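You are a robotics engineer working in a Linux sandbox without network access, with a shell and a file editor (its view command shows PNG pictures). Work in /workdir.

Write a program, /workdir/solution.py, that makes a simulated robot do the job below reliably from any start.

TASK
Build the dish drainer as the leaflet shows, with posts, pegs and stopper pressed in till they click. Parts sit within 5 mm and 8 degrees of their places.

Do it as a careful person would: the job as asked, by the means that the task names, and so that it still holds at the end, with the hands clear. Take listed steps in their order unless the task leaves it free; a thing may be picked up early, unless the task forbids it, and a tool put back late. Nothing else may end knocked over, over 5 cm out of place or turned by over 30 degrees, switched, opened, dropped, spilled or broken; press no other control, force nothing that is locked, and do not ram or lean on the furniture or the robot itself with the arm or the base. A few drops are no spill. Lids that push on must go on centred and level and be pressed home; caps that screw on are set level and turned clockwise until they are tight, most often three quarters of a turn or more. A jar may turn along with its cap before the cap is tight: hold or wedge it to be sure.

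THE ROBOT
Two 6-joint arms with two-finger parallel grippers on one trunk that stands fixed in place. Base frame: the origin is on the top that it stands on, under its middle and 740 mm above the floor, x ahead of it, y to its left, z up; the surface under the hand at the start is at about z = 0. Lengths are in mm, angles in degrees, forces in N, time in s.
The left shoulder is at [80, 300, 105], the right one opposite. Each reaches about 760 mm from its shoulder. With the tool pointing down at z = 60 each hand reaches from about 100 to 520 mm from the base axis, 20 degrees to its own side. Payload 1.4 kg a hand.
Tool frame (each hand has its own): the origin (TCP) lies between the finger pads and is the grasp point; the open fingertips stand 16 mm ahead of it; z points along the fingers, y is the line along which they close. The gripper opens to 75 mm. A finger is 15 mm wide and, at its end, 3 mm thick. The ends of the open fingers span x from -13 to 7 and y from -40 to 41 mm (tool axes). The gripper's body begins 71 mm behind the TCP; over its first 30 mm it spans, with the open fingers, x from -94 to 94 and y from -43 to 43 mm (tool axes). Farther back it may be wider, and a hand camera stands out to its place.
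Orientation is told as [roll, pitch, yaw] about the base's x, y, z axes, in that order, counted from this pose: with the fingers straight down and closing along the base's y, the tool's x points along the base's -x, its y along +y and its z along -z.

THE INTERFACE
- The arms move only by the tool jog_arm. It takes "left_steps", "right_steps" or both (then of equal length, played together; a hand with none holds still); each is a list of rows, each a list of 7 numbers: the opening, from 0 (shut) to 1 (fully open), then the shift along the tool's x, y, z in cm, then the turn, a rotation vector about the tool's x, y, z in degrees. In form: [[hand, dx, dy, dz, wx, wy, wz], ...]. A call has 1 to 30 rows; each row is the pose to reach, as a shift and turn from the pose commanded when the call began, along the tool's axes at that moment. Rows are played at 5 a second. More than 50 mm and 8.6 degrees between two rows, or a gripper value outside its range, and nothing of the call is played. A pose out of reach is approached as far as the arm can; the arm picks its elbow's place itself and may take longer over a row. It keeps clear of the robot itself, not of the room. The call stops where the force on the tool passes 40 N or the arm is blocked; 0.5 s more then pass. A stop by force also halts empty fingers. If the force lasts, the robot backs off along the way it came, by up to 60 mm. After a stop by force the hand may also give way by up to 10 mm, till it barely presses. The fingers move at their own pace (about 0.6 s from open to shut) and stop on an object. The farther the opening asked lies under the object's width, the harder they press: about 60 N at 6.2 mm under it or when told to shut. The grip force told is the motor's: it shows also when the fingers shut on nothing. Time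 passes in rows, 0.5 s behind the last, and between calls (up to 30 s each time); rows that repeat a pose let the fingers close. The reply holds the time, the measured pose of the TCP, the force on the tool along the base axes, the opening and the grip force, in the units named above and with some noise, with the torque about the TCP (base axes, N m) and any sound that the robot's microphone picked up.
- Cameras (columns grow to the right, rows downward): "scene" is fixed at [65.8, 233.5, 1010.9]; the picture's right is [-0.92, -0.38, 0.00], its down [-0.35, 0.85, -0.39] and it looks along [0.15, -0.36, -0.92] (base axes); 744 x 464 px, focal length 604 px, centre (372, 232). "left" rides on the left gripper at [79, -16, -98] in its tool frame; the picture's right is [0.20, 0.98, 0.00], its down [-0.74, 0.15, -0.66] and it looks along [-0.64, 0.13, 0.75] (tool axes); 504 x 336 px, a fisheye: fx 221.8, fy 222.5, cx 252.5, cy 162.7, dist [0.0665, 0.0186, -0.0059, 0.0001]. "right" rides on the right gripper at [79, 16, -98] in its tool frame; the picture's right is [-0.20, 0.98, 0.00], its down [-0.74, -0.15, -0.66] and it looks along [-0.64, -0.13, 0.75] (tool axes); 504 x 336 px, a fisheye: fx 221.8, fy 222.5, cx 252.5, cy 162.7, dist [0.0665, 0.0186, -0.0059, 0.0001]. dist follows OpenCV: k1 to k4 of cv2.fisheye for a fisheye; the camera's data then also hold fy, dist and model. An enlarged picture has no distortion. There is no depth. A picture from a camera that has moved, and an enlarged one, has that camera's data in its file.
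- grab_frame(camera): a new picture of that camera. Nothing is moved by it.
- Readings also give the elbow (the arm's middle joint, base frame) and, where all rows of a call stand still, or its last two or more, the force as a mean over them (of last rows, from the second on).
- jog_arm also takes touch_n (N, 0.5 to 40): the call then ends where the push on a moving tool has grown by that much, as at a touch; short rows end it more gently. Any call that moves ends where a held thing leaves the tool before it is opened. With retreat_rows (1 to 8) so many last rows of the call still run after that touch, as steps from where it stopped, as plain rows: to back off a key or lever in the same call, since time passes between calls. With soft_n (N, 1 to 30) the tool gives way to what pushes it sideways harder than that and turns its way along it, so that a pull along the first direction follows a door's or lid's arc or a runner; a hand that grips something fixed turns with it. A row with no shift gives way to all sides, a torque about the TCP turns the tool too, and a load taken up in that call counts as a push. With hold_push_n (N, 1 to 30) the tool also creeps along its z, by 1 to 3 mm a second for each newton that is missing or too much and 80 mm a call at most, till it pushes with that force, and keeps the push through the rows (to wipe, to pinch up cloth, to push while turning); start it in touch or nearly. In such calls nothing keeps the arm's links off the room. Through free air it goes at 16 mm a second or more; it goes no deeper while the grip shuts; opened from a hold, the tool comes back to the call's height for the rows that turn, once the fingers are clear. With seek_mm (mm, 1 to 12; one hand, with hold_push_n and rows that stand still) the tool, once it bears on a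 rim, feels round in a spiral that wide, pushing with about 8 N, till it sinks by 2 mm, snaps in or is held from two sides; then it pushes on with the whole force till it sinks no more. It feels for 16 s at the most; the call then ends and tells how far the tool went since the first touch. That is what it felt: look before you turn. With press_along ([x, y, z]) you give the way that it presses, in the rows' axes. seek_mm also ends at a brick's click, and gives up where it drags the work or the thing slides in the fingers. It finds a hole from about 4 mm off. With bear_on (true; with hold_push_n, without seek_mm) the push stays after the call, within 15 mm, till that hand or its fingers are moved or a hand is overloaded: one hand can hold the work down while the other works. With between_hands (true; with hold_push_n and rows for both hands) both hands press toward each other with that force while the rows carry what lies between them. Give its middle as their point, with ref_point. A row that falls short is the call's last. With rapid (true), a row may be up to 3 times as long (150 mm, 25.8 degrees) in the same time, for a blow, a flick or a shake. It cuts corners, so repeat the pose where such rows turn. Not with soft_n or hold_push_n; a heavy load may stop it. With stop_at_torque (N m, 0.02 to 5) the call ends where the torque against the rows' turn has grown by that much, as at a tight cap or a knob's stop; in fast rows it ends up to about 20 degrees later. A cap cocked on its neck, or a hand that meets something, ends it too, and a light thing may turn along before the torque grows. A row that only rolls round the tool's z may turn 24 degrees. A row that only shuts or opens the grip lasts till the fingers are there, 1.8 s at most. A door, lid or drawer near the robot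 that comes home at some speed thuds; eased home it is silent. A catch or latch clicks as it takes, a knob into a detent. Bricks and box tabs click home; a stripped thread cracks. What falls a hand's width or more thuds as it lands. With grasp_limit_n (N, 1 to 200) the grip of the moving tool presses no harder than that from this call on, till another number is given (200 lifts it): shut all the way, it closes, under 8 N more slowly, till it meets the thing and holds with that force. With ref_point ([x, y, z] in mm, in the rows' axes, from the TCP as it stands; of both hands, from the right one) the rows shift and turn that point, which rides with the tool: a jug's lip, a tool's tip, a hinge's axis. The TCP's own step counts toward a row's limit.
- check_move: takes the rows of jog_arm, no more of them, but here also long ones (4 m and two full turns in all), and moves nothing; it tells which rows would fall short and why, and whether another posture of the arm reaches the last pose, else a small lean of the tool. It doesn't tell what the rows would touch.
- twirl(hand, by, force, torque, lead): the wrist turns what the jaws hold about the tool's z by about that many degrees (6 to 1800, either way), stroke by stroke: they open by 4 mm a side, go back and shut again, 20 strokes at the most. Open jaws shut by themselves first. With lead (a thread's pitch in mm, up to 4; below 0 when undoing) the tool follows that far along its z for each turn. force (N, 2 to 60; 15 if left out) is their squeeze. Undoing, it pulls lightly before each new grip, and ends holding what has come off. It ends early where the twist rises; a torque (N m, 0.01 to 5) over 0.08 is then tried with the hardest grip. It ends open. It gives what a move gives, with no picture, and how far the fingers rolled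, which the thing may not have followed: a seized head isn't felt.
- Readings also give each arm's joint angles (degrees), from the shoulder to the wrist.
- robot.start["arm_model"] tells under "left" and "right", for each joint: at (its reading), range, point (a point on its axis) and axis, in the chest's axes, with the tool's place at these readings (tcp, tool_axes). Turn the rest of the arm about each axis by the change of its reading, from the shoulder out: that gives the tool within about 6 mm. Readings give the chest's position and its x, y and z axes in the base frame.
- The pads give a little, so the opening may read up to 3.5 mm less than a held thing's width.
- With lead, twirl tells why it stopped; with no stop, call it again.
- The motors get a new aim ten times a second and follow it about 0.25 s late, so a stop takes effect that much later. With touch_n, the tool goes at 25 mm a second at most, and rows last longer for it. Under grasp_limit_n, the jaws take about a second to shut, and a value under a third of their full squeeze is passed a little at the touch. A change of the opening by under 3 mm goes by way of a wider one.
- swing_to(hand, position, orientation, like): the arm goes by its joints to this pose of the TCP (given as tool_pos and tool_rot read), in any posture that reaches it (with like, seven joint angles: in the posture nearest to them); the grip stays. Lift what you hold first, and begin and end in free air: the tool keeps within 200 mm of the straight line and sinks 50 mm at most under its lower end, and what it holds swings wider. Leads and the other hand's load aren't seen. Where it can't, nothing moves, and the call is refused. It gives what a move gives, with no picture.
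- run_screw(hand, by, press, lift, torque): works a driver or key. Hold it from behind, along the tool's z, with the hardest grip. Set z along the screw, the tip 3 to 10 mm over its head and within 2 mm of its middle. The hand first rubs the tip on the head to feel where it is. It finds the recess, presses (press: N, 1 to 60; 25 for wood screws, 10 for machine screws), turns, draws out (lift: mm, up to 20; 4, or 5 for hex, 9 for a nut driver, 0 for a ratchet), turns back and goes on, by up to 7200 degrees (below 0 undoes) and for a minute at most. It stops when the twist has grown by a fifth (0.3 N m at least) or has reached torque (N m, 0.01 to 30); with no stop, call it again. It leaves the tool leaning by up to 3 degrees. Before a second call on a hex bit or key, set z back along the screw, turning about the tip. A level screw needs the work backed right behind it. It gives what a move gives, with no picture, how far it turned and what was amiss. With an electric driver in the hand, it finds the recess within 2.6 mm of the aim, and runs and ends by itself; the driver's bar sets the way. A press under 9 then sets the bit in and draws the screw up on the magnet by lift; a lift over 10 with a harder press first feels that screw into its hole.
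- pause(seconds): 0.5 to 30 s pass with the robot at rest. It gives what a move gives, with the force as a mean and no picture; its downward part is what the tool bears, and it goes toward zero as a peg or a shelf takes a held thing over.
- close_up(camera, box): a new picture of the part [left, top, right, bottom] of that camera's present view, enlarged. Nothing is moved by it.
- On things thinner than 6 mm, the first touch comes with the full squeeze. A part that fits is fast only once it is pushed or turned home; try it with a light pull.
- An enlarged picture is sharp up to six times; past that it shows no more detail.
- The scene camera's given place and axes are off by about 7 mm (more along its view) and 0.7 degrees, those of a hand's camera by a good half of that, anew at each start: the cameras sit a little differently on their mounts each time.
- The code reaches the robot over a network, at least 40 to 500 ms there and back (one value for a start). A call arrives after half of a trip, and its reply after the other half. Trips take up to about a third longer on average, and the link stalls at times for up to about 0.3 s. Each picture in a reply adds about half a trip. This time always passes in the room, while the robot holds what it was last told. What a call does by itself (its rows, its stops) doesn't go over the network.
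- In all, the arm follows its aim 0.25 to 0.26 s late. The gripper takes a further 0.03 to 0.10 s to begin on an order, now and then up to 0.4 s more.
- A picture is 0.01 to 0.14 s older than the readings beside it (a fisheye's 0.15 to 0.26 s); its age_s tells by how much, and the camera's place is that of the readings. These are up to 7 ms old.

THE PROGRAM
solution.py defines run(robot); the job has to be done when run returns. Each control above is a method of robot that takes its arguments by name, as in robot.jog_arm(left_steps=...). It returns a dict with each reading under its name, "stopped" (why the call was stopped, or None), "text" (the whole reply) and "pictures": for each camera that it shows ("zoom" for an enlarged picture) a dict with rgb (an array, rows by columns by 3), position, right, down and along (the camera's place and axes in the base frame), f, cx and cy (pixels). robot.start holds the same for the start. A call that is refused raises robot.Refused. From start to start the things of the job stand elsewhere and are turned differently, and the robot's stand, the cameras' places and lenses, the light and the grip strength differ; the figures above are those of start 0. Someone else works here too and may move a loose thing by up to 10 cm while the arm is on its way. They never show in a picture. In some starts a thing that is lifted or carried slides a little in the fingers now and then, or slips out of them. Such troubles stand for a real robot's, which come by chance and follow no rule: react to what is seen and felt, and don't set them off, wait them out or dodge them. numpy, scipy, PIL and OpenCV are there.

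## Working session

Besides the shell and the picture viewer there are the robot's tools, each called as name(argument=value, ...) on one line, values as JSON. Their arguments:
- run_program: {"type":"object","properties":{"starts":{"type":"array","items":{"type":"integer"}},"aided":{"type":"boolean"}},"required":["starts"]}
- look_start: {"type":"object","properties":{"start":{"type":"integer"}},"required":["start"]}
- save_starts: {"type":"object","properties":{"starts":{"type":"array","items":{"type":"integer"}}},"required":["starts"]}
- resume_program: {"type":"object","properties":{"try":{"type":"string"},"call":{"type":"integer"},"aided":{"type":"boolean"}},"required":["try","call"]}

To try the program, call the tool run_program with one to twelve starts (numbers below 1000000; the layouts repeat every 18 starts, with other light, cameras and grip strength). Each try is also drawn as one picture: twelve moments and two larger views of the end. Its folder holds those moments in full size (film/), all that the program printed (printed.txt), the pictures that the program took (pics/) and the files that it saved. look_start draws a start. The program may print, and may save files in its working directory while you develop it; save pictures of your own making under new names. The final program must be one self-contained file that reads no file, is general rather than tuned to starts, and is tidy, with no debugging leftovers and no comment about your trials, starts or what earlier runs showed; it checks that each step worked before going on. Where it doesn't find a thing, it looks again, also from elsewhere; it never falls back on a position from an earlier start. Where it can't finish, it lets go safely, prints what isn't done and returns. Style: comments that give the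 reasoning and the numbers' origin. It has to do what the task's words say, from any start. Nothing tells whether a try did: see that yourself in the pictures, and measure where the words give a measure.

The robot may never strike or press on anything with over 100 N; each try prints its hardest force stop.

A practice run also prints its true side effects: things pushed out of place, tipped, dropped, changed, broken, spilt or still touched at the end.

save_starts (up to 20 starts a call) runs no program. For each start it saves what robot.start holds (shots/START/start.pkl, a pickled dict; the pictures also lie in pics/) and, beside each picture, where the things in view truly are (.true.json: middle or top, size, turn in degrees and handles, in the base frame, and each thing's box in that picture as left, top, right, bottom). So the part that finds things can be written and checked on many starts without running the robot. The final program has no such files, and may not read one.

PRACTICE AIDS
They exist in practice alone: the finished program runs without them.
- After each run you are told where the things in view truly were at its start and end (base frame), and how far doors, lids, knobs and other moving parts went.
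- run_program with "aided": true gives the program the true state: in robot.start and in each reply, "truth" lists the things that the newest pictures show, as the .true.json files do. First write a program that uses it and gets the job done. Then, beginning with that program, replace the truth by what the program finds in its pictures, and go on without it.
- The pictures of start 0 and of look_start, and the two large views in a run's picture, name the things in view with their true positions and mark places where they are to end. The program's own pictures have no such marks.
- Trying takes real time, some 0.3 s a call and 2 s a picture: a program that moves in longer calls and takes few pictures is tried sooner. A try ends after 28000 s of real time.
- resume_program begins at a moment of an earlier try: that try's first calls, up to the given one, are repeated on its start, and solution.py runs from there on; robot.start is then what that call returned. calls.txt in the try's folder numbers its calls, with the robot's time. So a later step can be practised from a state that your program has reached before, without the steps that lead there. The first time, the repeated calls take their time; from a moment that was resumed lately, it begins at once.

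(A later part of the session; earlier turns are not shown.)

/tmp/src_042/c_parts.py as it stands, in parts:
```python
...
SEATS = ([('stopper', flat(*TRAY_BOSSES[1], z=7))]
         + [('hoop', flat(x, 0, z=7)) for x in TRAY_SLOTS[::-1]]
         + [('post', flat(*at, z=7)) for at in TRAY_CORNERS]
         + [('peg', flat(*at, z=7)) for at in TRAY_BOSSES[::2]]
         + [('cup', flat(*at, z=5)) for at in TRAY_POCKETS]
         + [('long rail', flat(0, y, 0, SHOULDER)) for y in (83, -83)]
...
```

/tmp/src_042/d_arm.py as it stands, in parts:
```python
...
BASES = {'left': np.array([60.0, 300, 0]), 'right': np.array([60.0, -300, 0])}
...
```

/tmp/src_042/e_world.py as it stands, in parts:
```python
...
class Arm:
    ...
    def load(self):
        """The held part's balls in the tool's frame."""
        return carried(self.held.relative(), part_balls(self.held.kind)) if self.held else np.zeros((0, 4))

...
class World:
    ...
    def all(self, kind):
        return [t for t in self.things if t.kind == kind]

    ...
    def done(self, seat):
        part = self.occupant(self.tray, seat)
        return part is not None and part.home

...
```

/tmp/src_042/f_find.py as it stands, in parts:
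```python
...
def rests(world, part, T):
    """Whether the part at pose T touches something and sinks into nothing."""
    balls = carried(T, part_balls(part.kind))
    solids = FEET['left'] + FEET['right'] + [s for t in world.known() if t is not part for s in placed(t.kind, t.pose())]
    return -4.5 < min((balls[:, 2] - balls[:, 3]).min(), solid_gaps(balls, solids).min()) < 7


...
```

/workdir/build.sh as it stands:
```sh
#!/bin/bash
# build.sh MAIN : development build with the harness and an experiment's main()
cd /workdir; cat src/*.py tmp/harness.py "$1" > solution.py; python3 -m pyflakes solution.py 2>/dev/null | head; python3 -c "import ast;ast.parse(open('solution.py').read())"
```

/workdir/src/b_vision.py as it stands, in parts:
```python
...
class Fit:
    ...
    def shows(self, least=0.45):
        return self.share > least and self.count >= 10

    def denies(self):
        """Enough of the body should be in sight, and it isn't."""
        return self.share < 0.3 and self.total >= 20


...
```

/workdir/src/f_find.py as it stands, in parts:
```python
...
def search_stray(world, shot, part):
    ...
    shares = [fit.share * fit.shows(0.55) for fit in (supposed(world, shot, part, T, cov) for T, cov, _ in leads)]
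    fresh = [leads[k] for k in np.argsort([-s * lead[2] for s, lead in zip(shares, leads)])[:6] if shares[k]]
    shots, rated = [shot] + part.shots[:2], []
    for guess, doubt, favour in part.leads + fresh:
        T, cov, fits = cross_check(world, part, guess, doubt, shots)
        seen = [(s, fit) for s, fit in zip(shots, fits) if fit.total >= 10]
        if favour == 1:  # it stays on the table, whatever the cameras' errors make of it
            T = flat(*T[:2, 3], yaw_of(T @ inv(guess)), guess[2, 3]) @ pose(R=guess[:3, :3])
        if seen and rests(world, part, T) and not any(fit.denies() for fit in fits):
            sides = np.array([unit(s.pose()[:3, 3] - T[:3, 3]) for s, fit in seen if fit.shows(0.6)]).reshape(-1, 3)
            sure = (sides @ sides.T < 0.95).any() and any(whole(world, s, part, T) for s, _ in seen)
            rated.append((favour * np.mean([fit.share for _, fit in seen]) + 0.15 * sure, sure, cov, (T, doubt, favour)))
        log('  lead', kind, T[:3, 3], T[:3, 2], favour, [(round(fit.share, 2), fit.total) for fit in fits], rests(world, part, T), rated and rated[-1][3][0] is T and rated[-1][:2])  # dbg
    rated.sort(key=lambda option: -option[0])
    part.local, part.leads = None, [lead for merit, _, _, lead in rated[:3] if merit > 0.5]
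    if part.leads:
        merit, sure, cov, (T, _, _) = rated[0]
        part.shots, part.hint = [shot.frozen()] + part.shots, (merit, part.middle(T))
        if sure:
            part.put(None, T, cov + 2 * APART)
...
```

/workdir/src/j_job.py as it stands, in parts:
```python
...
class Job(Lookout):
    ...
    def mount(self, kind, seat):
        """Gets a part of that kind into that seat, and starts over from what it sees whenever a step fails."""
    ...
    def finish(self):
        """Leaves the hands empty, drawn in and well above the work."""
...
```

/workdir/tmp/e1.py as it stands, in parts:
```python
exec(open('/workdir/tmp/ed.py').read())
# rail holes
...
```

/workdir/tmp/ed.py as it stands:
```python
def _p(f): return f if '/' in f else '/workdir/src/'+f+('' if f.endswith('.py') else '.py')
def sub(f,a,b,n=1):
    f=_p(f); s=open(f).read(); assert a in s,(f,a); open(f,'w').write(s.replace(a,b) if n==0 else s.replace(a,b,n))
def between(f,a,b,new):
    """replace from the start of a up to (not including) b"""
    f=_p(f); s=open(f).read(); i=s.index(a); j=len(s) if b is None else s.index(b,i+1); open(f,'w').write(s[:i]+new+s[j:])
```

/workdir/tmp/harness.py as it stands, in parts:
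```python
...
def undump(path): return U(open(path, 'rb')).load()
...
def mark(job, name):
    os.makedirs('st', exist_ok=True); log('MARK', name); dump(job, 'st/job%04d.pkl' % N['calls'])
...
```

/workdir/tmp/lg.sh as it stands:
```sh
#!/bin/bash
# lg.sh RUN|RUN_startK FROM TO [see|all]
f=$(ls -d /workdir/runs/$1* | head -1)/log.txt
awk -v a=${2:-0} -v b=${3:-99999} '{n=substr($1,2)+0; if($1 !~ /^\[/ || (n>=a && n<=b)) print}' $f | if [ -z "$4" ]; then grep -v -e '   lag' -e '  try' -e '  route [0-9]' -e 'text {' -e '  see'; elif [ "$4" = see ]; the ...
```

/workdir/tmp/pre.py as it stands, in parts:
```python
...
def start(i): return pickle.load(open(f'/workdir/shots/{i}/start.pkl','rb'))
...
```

```bash
cd /workdir; tmp/lg.sh 043_start170 0 200 | cut -c1-200 | head -70; echo; tmp/lg.sh 044_start160 0 200 all | grep -v "  try\|   lag" | cut -c1-220 | head -70
```

```text
[25 60]   lead stopper [251.91 362.13  13.06] [-0.8  -0.59 -0.15] 1.0 [(0.86, 22)] True (np.float64(0.8636363636363636), np.False_)
[25 60]   lead stopper [250.   359.88  26.56] [-0.81 -0.57 -0.15] 0.85 [(0.91, 23)] False False
[25 60]   lead stopper [227.14 344.79  38.  ] [ 0.  0. -1.] 1.0 [(0.71, 17)] True (np.float64(0.7058823529411765), np.False_)
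[25 60]   lead stopper [219.94 340.89  13.06] [ 0.74  0.65 -0.15] 1.0 [(0.71, 17)] True (np.float64(0.7058823529411765), np.False_)
[25 60]   lead stopper [227.14 344.8   38.  ] [-0. -0. -1.] 1.0 [(0.71, 17)] True (np.float64(0.7058823529411765), np.False_)
[25 60]   lead stopper [227.94 345.84   0.  ] [0. 0. 1.] 1.0 [(0.76, 17)] True (np.float64(0.7647058823529411), np.False_)
[25 60]  look at [238.08 351.95  10.49] ['stopper']
[28 73]   lead stopper [251.62 357.72  13.06] [-0.81 -0.57 -0.15] 1.0 [(1.0, 30), (0.1, 21)] True []
[28 73]   lead stopper [228.48 338.71   0.  ] [0. 0. 1.] 1.0 [(0.43, 21), (0.12, 16)] True (np.float64(0.2767857142857143), np.False_)
[28 73]   lead stopper [227.75 340.48  38.  ] [ 0.  0. -1.] 1.0 [(0.54, 26), (0.29, 17)] True (np.float64(0.41628959276018096), np.False_)
[28 74]   lead stopper [251.64 357.66  13.06] [-0.81 -0.57 -0.15] 1.0 [(1.0, 30), (0.14, 21)] True False
[28 74]   lead stopper [251.65 357.84  13.06] [-0.81 -0.57 -0.15] 1.0 [(1.0, 30), (0.1, 21)] True False
[28 74]   lead stopper [251.79 360.13   8.92] [-0.81 -0.58 -0.1 ] 0.85 [(0.97, 30), (0.86, 21)] True (np.float64(0.7751190476190476), np.False_)
[28 74]   lead stopper [250.83 354.77  20.8 ] [-0.81 -0.56 -0.17] 0.85 [(0.94, 31), (0.09, 22)] False False
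[28 74]   lead stopper [237.09 336.96  48.4 ] [-0.33  0.   -0.94] 0.85 [(0.72, 32), (0.05, 19)] False False
[28 74]   lead stopper [237.33 337.49  48.06] [-0.34 -0.01 -0.94] 0.85 [(0.72, 32), (0.06, 18)] False False
[28 74]  look at [237.72 350.11   7.17] ['stopper']
[31 89]   lead stopper [251.21 357.05  14.15] [-0.81 -0.58 -0.12] 0.85 [(0.7, 23), (1.0, 29), (0.05, 22)] True []
[31 89]   lead stopper [251.11 357.43  13.06] [-0.8  -0.58 -0.15] 1.0 [(0.74, 23), (1.0, 30), (0.0, 23)] True []
[31 90]   lead stopper [251.62 357.19  15.51] [-0.8  -0.57 -0.17] 0.85 [(0.61, 23), (0.97, 31), (0.09, 22)] True []
[31 90]  look at [336. 279.  10.] ['stopper']
[34 103]   lead stopper [251.72 357.92  13.06] [-0.8  -0.58 -0.15] 1.0 [(0.96, 25), (1.0, 30), (0.1, 21)] True []
[34 103]   lead stopper [251.71 357.59  13.31] [-0.8  -0.57 -0.17] 0.85 [(0.96, 26), (1.0, 30), (0.14, 22)] True []
[34 104]  look at [270. 201.  10.] ['stopper']
[36 113]  look at [ -9. 276.  10.] ['stopper']
[37 122]  view failed no free way for the right arm
[37 122]  look at [123. 297.  10.] ['stopper']
[39 133]   lead stopper [253.17 366.82  13.06] [-0.99  0.08 -0.15] 1.0 [(0.58, 19), (0.06, 32), (0.0, 0)] True []
[39 133]   lead stopper [220.71 366.97  13.06] [ 0.99  0.05 -0.15] 1.0 [(0.56, 18), (0.13, 31), (0.6, 10)] True []
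[39 133]   lead stopper [228.57 325.93  46.14] [-0.2   0.17 -0.97] 0.85 [(0.48, 21), (0.15, 27), (0.0, 18)] False []
[39 133]   lead stopper [233.23 333.72  39.17] [-0.21  0.18 -0.96] 0.85 [(0.45, 20), (0.41, 27), (0.06, 18)] True (np.float64(0.2586728395061728), np.False_)
[39 133]  look at [351. 282.  10.] ['stopper']
[41 144]   lead stopper [251.71 357.9   13.06] [-0.8  -0.58 -0.15] 1.0 [(0.93, 30), (1.0, 30), (0.1, 21)] True []
[41 144]   lead stopper [251.67 357.61  13.06] [-0.8  -0.58 -0.15] 0.85 [(0.97, 29), (1.0, 30), (0.09, 22)] True []
[41 145]  look at [339. 186.  10.] ['stopper']
[44 158]  look at [210.  99.  10.] ['stopper']
[46 166]   lead stopper [220.83 306.29  28.49] [ 0.5   0.81 -0.3 ] 0.85 [(0.58, 19), (0.11, 35), (0.0, 22)] False []
[46 166]  look at [429. 279.  10.] ['stopper']
[48 176]  look at [ -9. 288.  10.] ['stopper']
[49 186]  view failed no free way for the right arm
[49 186]  look at [261. 198.  10.] ['stopper']
[51 195]   lead stopper [538.22 225.    13.06] [ 0.99  0.   -0.15] 1.0 [(0.11, 18), (0.0, 0), (0.0, 21)] True []
[51 195]  look at [366.  51.  10.] ['stopper']
[53 203]   lead stopper [510.38 211.06  27.55] [ 1.    0.03 -0.02] 0.85 [(0.57, 14), (0.0, 0), (0.0, 21)] False []
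[53 203]   lead stopper [342.97 234.7   26.12] [-0.96  0.29 -0.04] 0.85 [(0.57, 23), (0.0, 0), (0.0, 22)] False []
[53 203]  look at [336. 297.  10.] ['stopper']
[55 213]   lead stopper [251.73 357.89  13.06] [-0.8  -0.58 -0.15] 1.0 [(0.97, 30), (1.0, 30), (0.1, 21)] True []
[55 213]   lead stopper [251.74 357.91  13.06] [-0.8  -0.58 -0.15] 1.0 [(0.97, 30), (1.0, 30), (0.1, 21)] True []
[55 214]   lead stopper [251.69 357.81  13.22] [-0.8  -0.58 -0.14] 0.85 [(0.97, 29), (1.0, 29), (0.1, 21)] True []
[55 214]   lead stopper [251.72 357.59  13.23] [-0.81 -0.57 -0.15] 0.85 [(0.94, 31), (1.0, 30), (0.05, 22)] True []
[55 214]   lead stopper [246.5  341.87  50.64] [-0.12  0.07 -0.99] 0.85 [(0.42, 24), (0.1, 29), (0.16, 19)] False []
[55 214]  look at [ 411. -111.   10.] ['stopper']
[57 224]  look at [ 333. -342.   10.] ['stopper']
[59 236]  look at [465.   9.  10.] ['stopper']
[62 249]   lead stopper [610.84 227.31  13.06] [-0.99  0.02 -0.15] 1.0 [(0.65, 20), (0.0, 0), (0.0, 19)] False []
[62 249]   lead stopper [600.64 208.57  29.54] [-0.99  0.02 -0.1 ] 0.85 [(0.5, 22), (0.0, 0), (0.0, 20)] False []
[62 250]  look at [375. 159.  10.] ['stopper']
[65 264]  look at [ 369. -189.   10.] ['stopper']
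[67 272]  look at [111. 306.  10.] ['stopper']
[70 282] TROUBLE not found: stopper
[70 282] MARK trouble
[74 286] TROUBLE no way to take the stopper
[74 286] MARK trouble
[74 286] Traceback (most recent call last):
  File "solution.py", line 2973, in run
         ~~~~^^^^^
  File "solution.py", line 2989, in main
    job.mount(*SEATS[k]); mark(job, 'done %d' % k)
    ~~~~~~~~~^^^^^^^^^^^
  File "solution.py", line 2819, in mount

[18 38]   review scene tray 0.05 426
[18 39]   see scene tray 0.05 21 [-0.    0.    0.   -0.    0.   -0.01] [407.09 -69.12   0.03] False
[18 39]   LOST tray
[18 39]   review scene holder 0.0 236
[18 39]   see scene holder 0.0 0 [0. 0. 0. 0. 0. 0.] [462.53 265.97  -0.04] False
[18 39]   LOST holder
[18 39]   review scene long rail 0.02 105
[18 39]   see scene long rail 0.02 2 [ 0. -0.  0.  0. -0. -0.] [266.52 -36.73  -0.02] False
[18 39]   LOST long rail
[18 39]   review scene long rail 0.07 107
[18 39]   see scene long rail 0.07 7 [-0.    0.01 -0.   -0.    0.    0.  ] [184.38 -17.25   0.02] False
[18 39]   LOST long rail
[18 39]   review scene short rail 0.0 65
[18 39]   see scene short rail 0.0 0 [ 0. -0. -0.  0.  0.  0.] [420.78 128.66  -0.01] False
[18 39]   LOST short rail
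[18 39]   review scene cup 0.0 68
[18 39]   see scene cup 0.0 0 [0. 0. 0. 0. 0. 0.] [  73.09 -133.29    0.03] False
[18 39]   LOST cup
[19 42]   STOP left hand out of reach, approached as far as the arm can: row 4 (row 4: joint 4 at its end (1 is at the shoulder); short by 14.0 mm and 7.0 degrees)
[20 43] TROUBLE out of reach
[20 43] MARK trouble
[25 49]   review scene rack 0.11 422
[25 50]   see scene rack 0.11 46 [-0.04 -0.03  0.   -0.   -0.   -0.02] [ 325.44 -336.19    0.01] False
[25 50]   LOST rack
[25 50]   review scene short rail 0.02 54
[25 50]   see scene short rail 0.02 1 [ 0.  0.  0. -0.  0.  0.] [322.65 197.08  -0.01] False
[25 50]   LOST short rail
[25 50]   review scene cup 0.0 40
[25 50]   see scene cup 0.0 0 [0. 0. 0. 0. 0. 0.] [ 147.4  -353.44    0.  ] False
[25 50]   LOST cup
[25 50]   route 1 0 40.0 [40. 40.] [222.56 264.55] 265 False
[26 53]   route 1 0 16.8 [16.76 40.  ] [213.65 169.62] 214 False
[28 58]   route 1 0 40.0 [40. 40.] [168.88 169.62] 170 False
[29 60]   route 1 0 40.0 [40. 40.] [266.12 169.62] 266 False
[31 69]   lead long rail [393.4   75.95  23.85] [-0.67 -0.72 -0.2 ] 0.85 [(0.76, 92)] False []
[31 69]   lead long rail [376.49  69.1   18.88] [0.65 0.73 0.19] 0.85 [(0.78, 93)] False []
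[31 69]   lead long rail [356.91  88.08   6.41] [ 0.54 -0.1   0.84] 0.85 [(0.69, 106)] False []
[31 69]   lead long rail [159.89 -32.24   0.  ] [0. 0. 1.] 1.0 [(0.62, 106)] True (np.float64(0.6226415094339622), np.False_)
[31 69]   lead long rail [148.63 -40.42  11.45] [ 0.09 -0.37  0.93] 0.85 [(0.72, 107)] False False
[31 69]   lead long rail [123.73   9.7    0.  ] [0. 0. 1.] 1.0 [(0.59, 107)] True (np.float64(0.5887850467289719), np.False_)
[31 73]   lead long rail [393.4   75.95  23.85] [-0.67 -0.72 -0.2 ] 0.85 [(0.76, 92)] False []
[31 73]   lead long rail [376.49  69.1   18.88] [0.65 0.73 0.19] 0.85 [(0.78, 93)] False []
[31 73]   lead long rail [356.91  88.08   6.41] [ 0.54 -0.1   0.84] 0.85 [(0.69, 106)] False []
[31 73]   lead long rail [159.89 -32.24   0.  ] [0. 0. 1.] 1.0 [(0.62, 106)] True (np.float64(0.6226415094339622), np.False_)
[31 73]   lead long rail [148.63 -40.42  11.45] [ 0.09 -0.37  0.93] 0.85 [(0.72, 107)] False False
[31 73]   lead long rail [123.73   9.7    0.  ] [0. 0. 1.] 1.0 [(0.59, 107)] True (np.float64(0.5887850467289719), np.False_)
[31 75]   lead short rail [391.87  57.48   9.  ] [0.6 0.8 0. ] 1.0 [(0.89, 57)] True (np.float64(0.8947368421052632), np.False_)
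[31 75]   lead short rail [400.38  68.65   9.  ] [-0.6 -0.8  0. ] 1.0 [(0.88, 57)] True (np.float64(0.8771929824561403), np.False_)
[31 75]   lead short rail [139.79  42.16   9.  ] [ 0.77 -0.64  0.  ] 1.0 [(0.85, 60)] True (np.float64(0.85), np.False_)
[31 75]   lead short rail [150.51  33.22   9.  ] [-0.77  0.64  0.  ] 1.0 [(0.85, 60)] True (np.float64(0.85), np.False_)
[31 75]   lead short rail [390.75  78.11  22.62] [-0.62 -0.75 -0.25] 0.85 [(0.79, 58)] False False
[31 75]   lead short rail [379.41  62.73  22.55] [ 0.54  0.82 -0.18] 0.85 [(0.53, 58)] False False
[31 77]   lead short rail [391.87  57.48   9.  ] [0.6 0.8 0. ] 1.0 [(0.89, 57)] True (np.float64(0.8947368421052632), np.False_)
[31 77]   lead short rail [400.38  68.65   9.  ] [-0.6 -0.8  0. ] 1.0 [(0.88, 57)] True (np.float64(0.8771929824561403), np.False_)
[31 77]   lead short rail [139.79  42.16   9.  ] [ 0.77 -0.64  0.  ] 1.0 [(0.85, 60)] True (np.float64(0.85), np.False_)
[31 77]   lead short rail [150.51  33.22   9.  ] [-0.77  0.64  0.  ] 1.0 [(0.85, 60)] True (np.float64(0.85), np.False_)
[31 77]   lead short rail [390.75  78.11  22.62] [-0.62 -0.75 -0.25] 0.85 [(0.79, 58)] False False
[31 77]   lead short rail [379.41  62.73  22.55] [ 0.54  0.82 -0.18] 0.85 [(0.53, 58)] False False
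[31 81]   lead cup [ -57.83 -242.55   80.  ] [ 0. -0. -1.] 1.0 [(0.6, 48)] True (np.float64(0.6041666666666666), np.False_)
[31 81]   lead cup [ -57.89 -242.54   80.  ] [-0.  0. -1.] 1.0 [(0.6, 48)] True (np.float64(0.6041666666666666), np.False_)
[31 81]   lead cup [ -56.61 -237.86   86.62] [-0.11 -0.08 -0.99] 0.85 [(0.73, 48)] True (np.float64(0.6197916666666666), np.False_)
[31 81]   lead cup [ -56.67 -237.85   86.67] [-0.11 -0.08 -0.99] 0.85 [(0.69, 48)] True (np.float64(0.584375), np.False_)
[31 81]   lead cup [ -55.15 -232.17   97.5 ] [-0.12 -0.1  -0.99] 0.85 [(0.65, 49)] False False
[31 81]   lead cup [ -54.99 -232.11   97.44] [-0.12 -0.1  -0.99] 0.85 [(0.65, 49)] False False
[31 84]   lead cup [ -57.83 -242.55   80.  ] [ 0. -0. -1.] 1.0 [(0.6, 48)] True (np.float64(0.6041666666666666), np.False_)
[31 84]   lead cup [ -57.89 -242.54   80.  ] [-0.  0. -1.] 1.0 [(0.6, 48)] True (np.float64(0.6041666666666666), np.False_)
[31 84]   lead cup [ -56.61 -237.86   86.62] [-0.11 -0.08 -0.99] 0.85 [(0.73, 48)] True (np.float64(0.6197916666666666), np.False_)
[31 84]   lead cup [ -56.67 -237.85   86.67] [-0.11 -0.08 -0.99] 0.85 [(0.69, 48)] True (np.float64(0.584375), np.False_)
[31 84]   lead cup [ -55.15 -232.17   97.5 ] [-0.12 -0.1  -0.99] 0.85 [(0.65, 49)] False False
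[31 84]   lead cup [ -54.99 -232.11   97.44] [-0.12 -0.1  -0.99] 0.85 [(0.65, 49)] False False
```

```bash
cd /workdir && export OMP_NUM_THREADS=1 OPENBLAS_NUM_THREADS=1; python3 - <<'E'
exec(open('/workdir/tmp/ed.py').read())
sub('f_find','''        if seen and rests(world, part, T) and not any(fit.denies() for fit in fits):
''','''        outvoted = sum(fit.shows(0.8) for fit in fits) >= 2  # a far camera may be a few mm off
        if seen and rests(world, part, T) and (outvoted or not any(fit.denies() for fit in fits)):
''')
sub('f_find','''            rated.append((favour * np.mean([fit.share for _, fit in seen]) + 0.15 * sure''','''            rated.append((favour * np.mean([fit.share for _, fit in seen]) + 0.15 * sure''')
E
cat > tmp/m5.py <<'E'
CASES = {('042_start170', 17): [0], ('042_start160', 39): [0]}
def main(robot):
    for (name, call), seats in CASES.items():
        job = undump('/workdir/runs/%s/st/job%04d.pkl' % (name, call))
        if all(np.linalg.norm(job.world.arms[n].read[:3, 3] - robot.start[n + '_tool_pos']) < 5 for n in BASES):
            break
    else:
        print('no case'); return
    N['calls'] = call
    for k in seats:
        try: job.mount(*SEATS[k])
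        except Trouble as e: print(e)
        mark(job, 'done %d' % k)
        print(k, job.world.done(SEATS[k][1]))
    job.finish()
E
./build.sh tmp/m5.py; sed -n 36,42p runs/042_start160/calls.txt; tmp/lg.sh 042_start160 37 41 | cut -c1-200; python3 - <<'E'
import pickle
rec={r[0]:r for r in pickle.load(open('/workdir/runs/042_start160/rec.pkl','rb'))}
print([ (k,rec[k][1],list(rec[k][3].keys())[:6]) for k in (38,39)])
E
```

```text
36 95.9 s grab_frame
37 106.5 s jog_arm
38 106.8 s grab_frame
39 111.8 s grab_frame
40 113.7 s grab_frame
41 116.3 s jog_arm
42 123.3 s jog_arm
[38 199]   lead stopper [ 110.52 -359.46   13.06] [ 0.44  0.89 -0.15] 1.0 [(0.94, 35), (0.94, 31)] True (np.float64(1.0891705069124422), True)
[38 200]   lead stopper [ 110.55 -359.38   14.03] [ 0.44  0.89 -0.15] 0.85 [(0.97, 35), (0.97, 31)] True (np.float64(0.9741474654377881), True)
[38 200]   lead stopper [ 110.56 -359.46   13.06] [ 0.44  0.89 -0.15] 1.0 [(0.94, 35), (0.94, 31)] True (np.float64(1.0891705069124422), True)
[38 201]   lead stopper [ 110.65 -359.27   14.36] [ 0.44  0.89 -0.16] 0.85 [(0.94, 35), (0.94, 32)] True (np.float64(0.9491517857142857), True)
[38 201]   lead stopper [ 122.37 -328.22   12.74] [-0.24 -0.97 -0.02] 0.85 [(0.41, 27), (0.45, 29)] True (np.float64(0.3636653895274585), np.False_)
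[38 203] TROUBLE no way to take the stopper
[38 203] MARK trouble
[38 203] MARK done 0 stopper
[39 211] TROUBLE no way to take the stopper
[39 211] MARK trouble
[39 211] MARK done 0 stopper
[40 216] PLAN hoop right 2.4 [ 0.  0. 74.] [-0.24  0.34 -0.91] [ 472.61 -627.18    7.03] [ 0. -0.  1.] 13 
[41 218]  near 2.8 15.4
[(38, 'grab_frame', ['stopped', 'text', 'taken']), (39, 'grab_frame', ['stopped', 'text', 'taken'])]
```

```bash
cd /workdir && export OMP_NUM_THREADS=1 OPENBLAS_NUM_THREADS=1; sed -n 17p runs/042_start170/calls.txt; cat > tmp/m5.py <<'E'
CASES = {('042_start170', 17, 37): [0], ('042_start160', 39, 112): [0]}
def main(robot):
    (name, call, _), seats = min(CASES.items(), key=lambda c: abs(c[0][2] - robot.start['t']))
    job = undump('/workdir/runs/%s/st/job%04d.pkl' % (name, call))
    N['calls'] = call
    for k in seats:
        try: job.mount(*SEATS[k])
        except Trouble as e: print(e)
        mark(job, 'done %d' % k)
        print(k, job.world.done(SEATS[k][1]))
    job.finish()
E
./build.sh tmp/m5.py; grep -n "LIMIT" tmp/harness.py
```

```text
17 47.2 s grab_frame
30:            if time.time() - N['t0'] > LIMIT: raise RuntimeError('harness time limit')
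66:KEEP = True; LIMIT = 3300
```

resume_program(try="042_start170", call=17)

```text
start 170: the program ran to its end; ended at 268 s after 71 calls; force stops 0; side effects: none; picture: runs/045_start170/film.png
truly, at the start (base frame, mm): drip tray middle [412.0, -67.0, 11.0], turned -92.0 degrees; plate hoop middle [248.0, -361.0, 47.0], turned 17.0 degrees; plate hoop middle [282.0, -351.0, 47.0], turned 17.0 degrees; plate hoop middle [317.0, -341.0, 47.0], turned 17.0 degrees; plate hoop middle [351.0, -330.0, 47.0], turned 17.0 degrees; plate hoop middle [386.0, -320.0, 47.0], turned 17.0 degrees; plate hoop middle [420.0, -310.0, 47.0], turned 17.0 degrees; cutlery cup middle [156.0, -355.0, 40.0], turned 15.0 degrees; cutlery cup middle [79.0, -136.0, 40.0], turned -133.0 degrees; long rail middle [188.0, -18.0, 7.0], turned -96.0 degrees; short rail middle [422.0, 131.0, 7.0], turned -5.0 degrees; long rail middle [271.0, -37.0, 7.0], turned -91.0 degrees; short rail middle [323.0, 198.0, 7.0], turned -4.0 degrees; corner post middle [374.0, 278.0, 50.0], turned 84.0 degrees; corner post middle [418.0, 273.0, 50.0], turned 84.0 degrees; corner post middle [461.0, 269.0, 50.0], turned 84.0 degrees
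truly, at the end (base frame, mm): drip tray middle [412.0, -67.0, 11.0], turned -92.0 degrees; plate hoop middle [248.0, -361.0, 47.0], turned 17.0 degrees; plate hoop middle [282.0, -351.0, 47.0], turned 17.0 degrees; plate hoop middle [317.0, -341.0, 47.0], turned 17.0 degrees; plate hoop middle [351.0, -330.0, 47.0], turned 17.0 degrees; plate hoop middle [386.0, -320.0, 47.0], turned 17.0 degrees; plate hoop middle [420.0, -310.0, 47.0], turned 17.0 degrees; cutlery cup middle [156.0, -355.0, 40.0], turned 15.0 degrees; cutlery cup middle [79.0, -136.0, 40.0], turned -133.0 degrees; long rail middle [188.0, -18.0, 7.0], turned -96.0 degrees; short rail middle [422.0, 131.0, 7.0], turned -5.0 degrees; long rail middle [271.0, -37.0, 7.0], turned -91.0 degrees; short rail middle [323.0, 197.0, 7.0], turned -4.0 degrees; corner post middle [374.0, 278.0, 50.0], turned 84.0 degrees; corner post middle [418.0, 273.0, 50.0], turned 84.0 degrees; corner post middle [461.0, 269.0, 50.0], turned 84.0 degrees
stopper: the fingers missed the stopper
stopper: no way to take the stopper
no way to take the stopper
0 False
```

resume_program(try="042_start160", call=39)

```text
start 160: the program ran to its end; ended at 205 s after 29 calls; force stops 0; side effects: none; picture: runs/046_start160/film.png
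truly, at the start (base frame, mm): drip tray middle [412.0, -256.0, 11.0], turned -87.0 degrees; plate hoop middle [307.0, -591.0, 47.0], turned -9.0 degrees; plate hoop middle [342.0, -597.0, 47.0], turned -9.0 degrees; plate hoop middle [378.0, -603.0, 47.0], turned -9.0 degrees; plate hoop middle [413.0, -609.0, 47.0], turned -9.0 degrees; plate hoop middle [449.0, -615.0, 47.0], turned -9.0 degrees; plate hoop middle [484.0, -621.0, 47.0], turned -9.0 degrees; cutlery cup middle [89.0, -445.0, 40.0], turned 64.0 degrees; cutlery cup middle [202.0, -629.0, 40.0], turned 146.0 degrees; long rail middle [199.0, -303.0, 7.0], turned -92.0 degrees; short rail middle [132.0, -161.0, 7.0], turned -96.0 degrees; long rail middle [261.0, -317.0, 7.0], turned -84.0 degrees; short rail middle [396.0, -66.0, 7.0], turned 0.0 degrees; corner post middle [146.0, -22.0, 50.0], turned 91.0 degrees; corner post middle [190.0, -22.0, 50.0], turned 91.0 degrees; corner post middle [234.0, -21.0, 50.0], turned 91.0 degrees
truly, at the end (base frame, mm): drip tray middle [412.0, -256.0, 11.0], turned -87.0 degrees; plate hoop middle [307.0, -591.0, 47.0], turned -9.0 degrees; plate hoop middle [342.0, -597.0, 47.0], turned -9.0 degrees; plate hoop middle [378.0, -603.0, 47.0], turned -9.0 degrees; plate hoop middle [413.0, -609.0, 47.0], turned -9.0 degrees; plate hoop middle [449.0, -615.0, 47.0], turned -9.0 degrees; plate hoop middle [484.0, -621.0, 47.0], turned -9.0 degrees; cutlery cup middle [89.0, -445.0, 40.0], turned 64.0 degrees; cutlery cup middle [202.0, -629.0, 40.0], turned 146.0 degrees; long rail middle [186.0, -309.0, 7.0], turned -91.0 degrees; short rail middle [132.0, -161.0, 7.0], turned -96.0 degrees; long rail middle [261.0, -317.0, 7.0], turned -84.0 degrees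; short rail middle [396.0, -66.0, 7.0], turned 0.0 degrees; corner post middle [146.0, -22.0, 50.0], turned 91.0 degrees; corner post middle [190.0, -22.0, 50.0], turned 91.0 degrees; corner post middle [234.0, -21.0, 50.0], turned 91.0 degrees
stopper: out of reach
stopper: something holds the right arm back
stopper: no free way for the right arm
stopper: no way to take the stopper
no way to take the stopper
0 False
```

```bash
cd /workdir; tmp/lg.sh 045_start170 0 200 | grep -v "  lead" | cut -c1-260 | head -50; echo; tmp/lg.sh 046_start160 0 200 all | grep -v "  try\|  lead" | cut -c1-260 | head -70
```

```text
[25 22]  look at [238.06 351.91  10.49] ['stopper']
[28 44]  look at [236.94 349.9   10.49] ['stopper']
[31 69] PLAN stopper left 39.2 [-9.86  0.   35.69] [ 0.87  0.   -0.5 ] [250.39 359.58  13.06] [-0.79 -0.59 -0.15] 31  SKEWED [ 0.    0.64 -0.77] [ 1.   -0.05  0.03]
[32 81]  near 5.7 22.7
[36 101]  pre [-3.63 -3.87 -0.64  0.62 -1.57 -0.44]
[37 105]  at [ 0.59  3.4   2.17 -1.5   1.11 -1.14] [ 2.1 -7.1 16.2]
[38 111]  at [ 0.24  3.22  2.39 -1.59  0.82 -1.13] [ 1.1 -9.9 19.3]
[39 117]  at [ 0.4   3.85  3.15 -1.7   0.53 -0.99] [-2.3 -8.7 19.4]
[40 120]  shut 0.0 [-4.35  2.54  3.31 -1.   -1.06 -1.55] [-3.8 -5.1 15.8]
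[42 126] TROUBLE the fingers missed the stopper
[42 126] MARK trouble
[56 161]  look at [236.83 348.09   0.  ] ['stopper']
[59 174]  look at [339. 291.  10.] ['stopper']
[63 188]  look at [354. 288.  10.] ['stopper']
[65 195]  look at [238.39 363.82  10.49] ['stopper']
[67 204]  look at [237.39 363.83  10.49] ['stopper']
[70 217]  look at [288. 195.  10.] ['stopper']
[72 228]  look at [236.94 363.39  10.49] ['stopper']
[74 238]  look at [237.76 363.73  10.49] ['stopper']
[77 251]  look at [435. 282.  10.] ['stopper']
[80 273]  look at [237.45 363.08  10.49] ['stopper']
[82 283]  look at [238.44 363.32  10.49] ['stopper']
[85 304] TROUBLE no way to take the stopper
[85 304] MARK trouble
[85 304] MARK done 0

[40 62] PLAN stopper right 58.6 [-9.  0. 30.] [ 1.  0. -0.] [ 110.52 -359.46   13.06] [ 0.44  0.89 -0.15] 20  SKEWED [0.   0.82 0.57] [-0.4   0.89  0.23]
[41 74]  near 2.7 1.3
[41 74]   route 1 0 40.0 [40. 40.] [154.87 121.67] 155 False
[42 78]    lag [ 0.14 -0.03 -0.1   0.07  0.11  0.25] [ 1.  1. -1. -1.  1.  1.] band [0.15 0.08 0.06 0.3  0.37 0.64] bias [-0.1  -0.03  0.05 -0.02 -0.17 -0.07] [-3.1 -0.1 -1.2]
[43 81]   see right tray 0.75 301 [ 0.58  0.76  0.34  0.18 -0.11 -0.14] [ 405.31 -262.06    0.03] True
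[43 81]   see right holder 0.86 127 [-0.38 -0.06 -0.01 -0.01 -0.03  0.04] [232.73 -23.87   0.03] True
[43 81]   see right rack 0.71 269 [ 0.32 -0.36  0.15  0.05  0.06  0.02] [ 383.24 -610.76    0.13] True
[43 81]   see right long rail 1.0 197 [ 0.22 -0.09 -0.3   0.01 -0.01  0.01] [ 253.34 -320.55   -0.19] True
[43 81]   see right long rail 1.0 112 [ 0.01 -0.1  -0.08 -0.01  0.01 -0.  ] [ 191.95 -305.18   -0.07] True
[43 81]   see right short rail 1.0 49 [ 0.08  0.04  0.09  0.   -0.    0.01] [392.55 -71.78   0.01] True
[43 81]   route 1 0 1.3 [40.    1.31] [121.07  44.26] 121 False
[44 86]    lag [-0.49  0.32 -0.32  0.05 -0.05 -0.7 ] [ 1.  1.  1. -1.  1.  1.] band [0.18 0.08 0.08 0.29 0.39 0.69] bias [-0.05 -0.04  0.01  0.01 -0.14  0.02] [ 0.5 -1.2  0.2]
[45 88]   see right holder 0.68 51 [-0.18  0.36  0.84  0.1   0.09 -0.  ] [232.43 -23.5    0.08] True
[45 88]   see right long rail 1.0 129 [-0.42  0.48  0.3   0.11 -0.   -0.09] [ 192.31 -305.16   -0.05] True
[45 88]   see right short rail 1.0 111 [ 0.04  0.05 -0.09 -0.01 -0.01 -0.07] [ 127.1  -162.01    0.  ] True
[45 88]   see right cup 0.71 46 [-0.29  0.32  0.26 -0.08 -0.12 -0.07] [  79.52 -445.32    0.06] True
[45 88]   see right stopper 0.95 55 [-0.08  0.27 -0.28 -0.08  0.02  0.  ] [ 110.22 -359.57   13.17] True
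[45 89]  pre [ 1.18 -0.73 -0.83 -0.37  0.1  -0.23]
[46 92]    lag [ 0.58  0.05  0.58 -1.07 -0.12  0.09] [ 1.  1.  1. -1.  1.  1.] band [0.08 0.14 0.03 0.28 0.38 0.57] bias [-0.22  0.07 -0.1   0.02 -0.15 -0.18] [ 6.5  2.3 14.9]
[46 92]  at [-1.73  0.02  2.74  0.27 -0.26 -0.41] [ 6.5  2.3 14.9]
[47 94]   STOP right hand out of reach, approached as far as the arm can: row 13 (row 13: the arm would meet the robot's body; short by 6.0 mm and 0.0 degrees)
[48 97] TROUBLE out of reach
[48 97] MARK trouble
[53 119] PLAN stopper right 60.6 [-10.01   0.    32.68] [ 0.97  0.   -0.26] [ 110.22 -359.57   13.17] [ 0.44  0.89 -0.15] 15  SKEWED [0.   0.94 0.34] [-0.6   0.74  0.31]
[54 129]  near 1.4 10.9
[54 130]   route 1 0 10.9 [40.   10.88] [391.67  41.53] 392 False
[55 137]    lag [ 0.48 -0.24  0.22  0.26  0.04  0.23] [ 1.  1.  1. -1.  1. -1.] band [0.08 0.14 0.03 0.28 0.38 0.57] bias [-0.22  0.07 -0.1   0.02 -0.15 -0.18] [-1.1 -0.7  2. ]
[56 139]   see right long rail 1.0 77 [ 0.42  0.01 -0.31  0.01 -0.14 -0.01] [ 253.59 -320.34   -0.2 ] True
[56 139]   see right long rail 1.0 122 [ 0.38  0.01 -0.41 -0.04 -0.12 -0.08] [ 191.88 -305.02   -0.08] True
[56 139]   see right short rail 1.0 73 [-0.01 -0.14 -0.29 -0.04  0.01 -0.02] [ 126.64 -161.99   -0.  ] True
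[56 139]   see right stopper 1.0 58 [ 0.24  1.02  0.16  0.37  0.04 -0.  ] [ 108.61 -358.9    13.02] True
[56 139]  pre [ 0.43  2.44  1.14 -0.08  0.08  0.15]
[57 145]    lag [ 0.35  0.29  0.24 -2.27 -0.42  0.1 ] [-1.  1.  1. -1.  1. -1.] band [0.18 0.09 0.07 0.23 0.39 0.53] bias [-0.05 -0.01 -0.03  0.11 -0.14 -0.1 ] [3.9 0.6 9.1]
[57 145]  at [-7.17 -3.17  2.53  0.81 -1.39 -0.07] [3.9 0.6 9.1]
[58 152]    lag [ 0.28  0.09  0.02 -2.62 -0.73 -0.  ] [-1.  1.  1. -1.  1. -1.] band [0.18 0.09 0.07 0.23 0.39 0.53] bias [-0.05 -0.01 -0.03  0.11 -0.14 -0.1 ] [3.7 1.  8.4]
[58 152] TROUBLE something holds the right arm back
[58 152] MARK trouble
[63 176] PLAN stopper right 155.2 [-10.01   0.    32.68] [ 0.97  0.   -0.26] [ 108.61 -358.9    13.02] [ 0.44  0.88 -0.15] 15  SKEWED [0.   0.94 0.34] [-0.6   0.74  0.3 ]
[64 181]  near 1.5 10.8
[64 183]   route 3 124.9 -2.9 [40.   10.81] [685.36  41.38] 685 False
[64 183] TROUBLE no free way for the right arm
[64 183] MARK trouble
[67 194] TROUBLE no way to take the stopper
[67 194] MARK trouble
[67 194] MARK done 0
[67 194]   route 1 0 40.0 [40. 40.] [266.34 264.55] 266 False
[68 203]   route 3 124.9 -2.9 [40. 40.] [685.93 169.62] 686 False
[68 203]  park failed no free way for the right arm
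```

```bash
cd /workdir && diff -r src /tmp/src_042 | head -200; cat final.sh
```

```text
diff -r src/a_base.py /tmp/src_042/a_base.py
12d11
< from itertools import product
diff -r src/b_vision.py /tmp/src_042/b_vision.py
361c361
<     def __init__(self, T, info=None, pull=None, share=0.0, count=0, total=0, rims=()):
---
>     def __init__(self, T, info=None, pull=None, share=0.0, count=0, total=0):
364d363
<         self.rims = rims     # for each of the points on a hole's rim, whether it matched
398,399c397
<     return Fit(T, info, J.T @ (w * (offset - J @ x)), float(hit.mean()), int(hit.sum()), len(hit),
<                hit[kind[~spare] == 'bore'])
---
>     return Fit(T, info, J.T @ (w * (offset - J @ x)), float(hit.mean()), int(hit.sum()), len(hit))
diff -r src/f_find.py /tmp/src_042/f_find.py
221,222c221
<         outvoted = sum(fit.shows(0.8) for fit in fits) >= 2  # a far camera may be a few mm off
<         if seen and rests(world, part, T) and (outvoted or not any(fit.denies() for fit in fits)):
---
>         if seen and rests(world, part, T) and not any(fit.denies() for fit in fits):
diff -r src/g_plan.py /tmp/src_042/g_plan.py
220,221c220,221
< def lying_grasps(kind, skew):
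<     """Grasps for a part that has toppled, `skew` degrees from square to it. The other hand then has to take it over."""
---
> def lying_grasps(kind):
>     """Grasps for a part that has toppled. The other hand then has to take it over."""
230c230
<     found, askew = [], math.radians(abs(skew))
---
>     found = []
232d231
<         spare = 5 + (width / math.cos(askew) - width + 10 * math.tan(askew)) / 2  # a fingertip is 10 wide
235,236c234,235
<             found += [Grasp(kind, pose(at, rx(skew)) @ tool_pose((0, 0, 0), yaw, side * (90 + slant)) @ pose((0, 0, reach - 16)),
<                             width, 3 + (slant / 25) ** 2, spare) for side in (1, -1)]
---
>             found += [Grasp(kind, tool_pose(at, yaw, side * (90 + slant)) @ pose((0, 0, reach - 16)), width,
>                             3 + (slant / 25) ** 2, 5) for side in (1, -1)]
247,248c246,247
< def grasps(kind, skew):
<     return upright_grasps(kind) + lying_grasps(kind, skew)
---
> def grasps(kind):
>     return upright_grasps(kind) + lying_grasps(kind)
316c315
<     options = grasps(kind, 0)
---
>     options = grasps(kind)
325c324
<     options = grasps(part.kind, 0)
---
>     options = grasps(part.kind)
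334c333
<     """One arm takes a part; `spin` turns the part's frame to the grasp's. In a handover, the giver has a posture too.
---
>     """One arm takes a part; `spin` turns the part's frame to the grasp's. In a handover, the giver has a posture too."""
336,339c335
<     The fingers come as `entry` says; where that is askew, they swing the part square as they shut.
<     """
< 
<     def __init__(self, cost, part, arm, grasp, spin, giving=None, entry=None):
---
>     def __init__(self, cost, part, arm, grasp, spin, giving=None):
341,342c337
<         self.entry = entry or grasp
<         self.back = self.entry.back + (0 if giving is None else 25)
---
>         self.back = grasp.back if giving is None else grasp.back + 25
346c341
<         return self.part.pose() @ self.spin @ self.entry.G @ pose((0, 0, -short))
---
>         return self.part.pose() @ self.spin @ self.grasp.G @ pose((0, 0, -short))
350,351c345,346
<         if self.giving is not None or self.entry is not self.grasp:
<             return self.entry.opening
---
>         if self.giving is not None:
>             return self.grasp.opening
369c364
< def plan_picking(world, part, seat, handovers, ease, tried, skews=(0,)):
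---
> def plan_picking(world, part, seat, handovers, ease, tried):
374,377c369,371
<     plans = []
<     for arm, skew in product(world.arms.values(), skews):
<         options, entries = grasps(part.kind, 0), grasps(part.kind, skew)
<         total, turns = rate(world, arm, part, part.pose(), entries, lift_of(part), ease)
---
>     plans, options = [], grasps(part.kind)
>     for arm in world.arms.values():
>         total, turns = rate(world, arm, part, part.pose(), options, lift_of(part), ease)
379,382c373,375
<             total += onward(world, arm, part, seat, handovers, ease) + (skew / 20) ** 2
<             total = (total + 1) * [{0: 1, 1: 2.5}.get(tried.count((arm, g)), np.inf) for g in entries]
<             plans += [Plan(float(total[k]), part, arm, options[k], turns[k], entry=entries[k])
<                       for k in np.flatnonzero(np.isfinite(total))]
---
>             total += onward(world, arm, part, seat, handovers, ease)
>             total = (total + 1) * [{0: 1, 1: 2.5}.get(tried.count((arm, g)), np.inf) for g in options]
>             plans += [Plan(float(total[k]), part, arm, options[k], turns[k]) for k in np.flatnonzero(np.isfinite(total))]
384,387c377
<     best = next((plan for plan in plans if not plan.pinches_more(world)), None)
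<     if best is None and ease and skews == (0,) and part.astray and part.kind in PLUGGED:  # it has rolled into a tight place
<         return plan_picking(world, part, seat, handovers, ease, tried, (-50, -35, -20, 20, 35, 50))
<     return best
---
>     return next((plan for plan in plans if not plan.pinches_more(world)), None)
415c405
<     options, turns = grasps(part.kind, 0), spins(part.kind, 45)
---
>     options, turns = grasps(part.kind), spins(part.kind, 45)
diff -r src/j_job.py /tmp/src_042/j_job.py
245d244
<             was = part.pose()
247,251d245
<             # A rail that has been moved lengthwise still matches in its long edges; only a hole tells where it is.
<             if part.kind in RAILS and was[2, 2] > 0.7 and sum(fit.rims) < 2:
<                 if len(fit.rims) >= 6 or gap(was, part.pose())[0] > 5:
<                     log('  NO HOLE', len(fit.rims), gap(was, part.pose())[0])  # dbg
<                     part.lose()
255c249
<         if part.known and not fit.shows() and (fit.total >= 10 or self.world.doubt(hand.arm, hand.arm.true_angles(), part) > 3.5):
---
>         if not fit.shows() and (fit.total >= 10 or self.world.doubt(hand.arm, hand.arm.true_angles(), part) > 3.5):
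264c258
<         log('PLAN', part.kind, arm.name, round(plan.cost, 1), grasp.G[:3, 3], grasp.G[:3, 2], part.pose()[:3, 3], part.pose()[:3, 2], round(opening - grasp.width), 'HANDOVER' if giver else '', 'SKEWED' if plan.entry is not grasp else '', plan.entry.G[:3, 1], at()[:3, 1])  # dbg
---
>         log('PLAN', part.kind, arm.name, round(plan.cost, 1), grasp.G[:3, 3], grasp.G[:3, 2], part.pose()[:3, 3], part.pose()[:3, 2], round(opening - grasp.width), 'HANDOVER' if giver else '')  # dbg
321c315
<                 tried.append((plan.arm, plan.entry))
---
>                 tried.append((plan.arm, plan.grasp))
#!/bin/bash
# final.sh : the finished program, without the harness and the logging lines
cd /workdir; cat src/*.py | grep -v '# dbg$' > solution.py; python3 tmp/lint.py; python3 -c "import ast;ast.parse(open('solution.py').read())"
grep -n "log(\|show(\|mark(\|keep(\|open(\|dbg\|pickle" solution.py; wc solution.py
```

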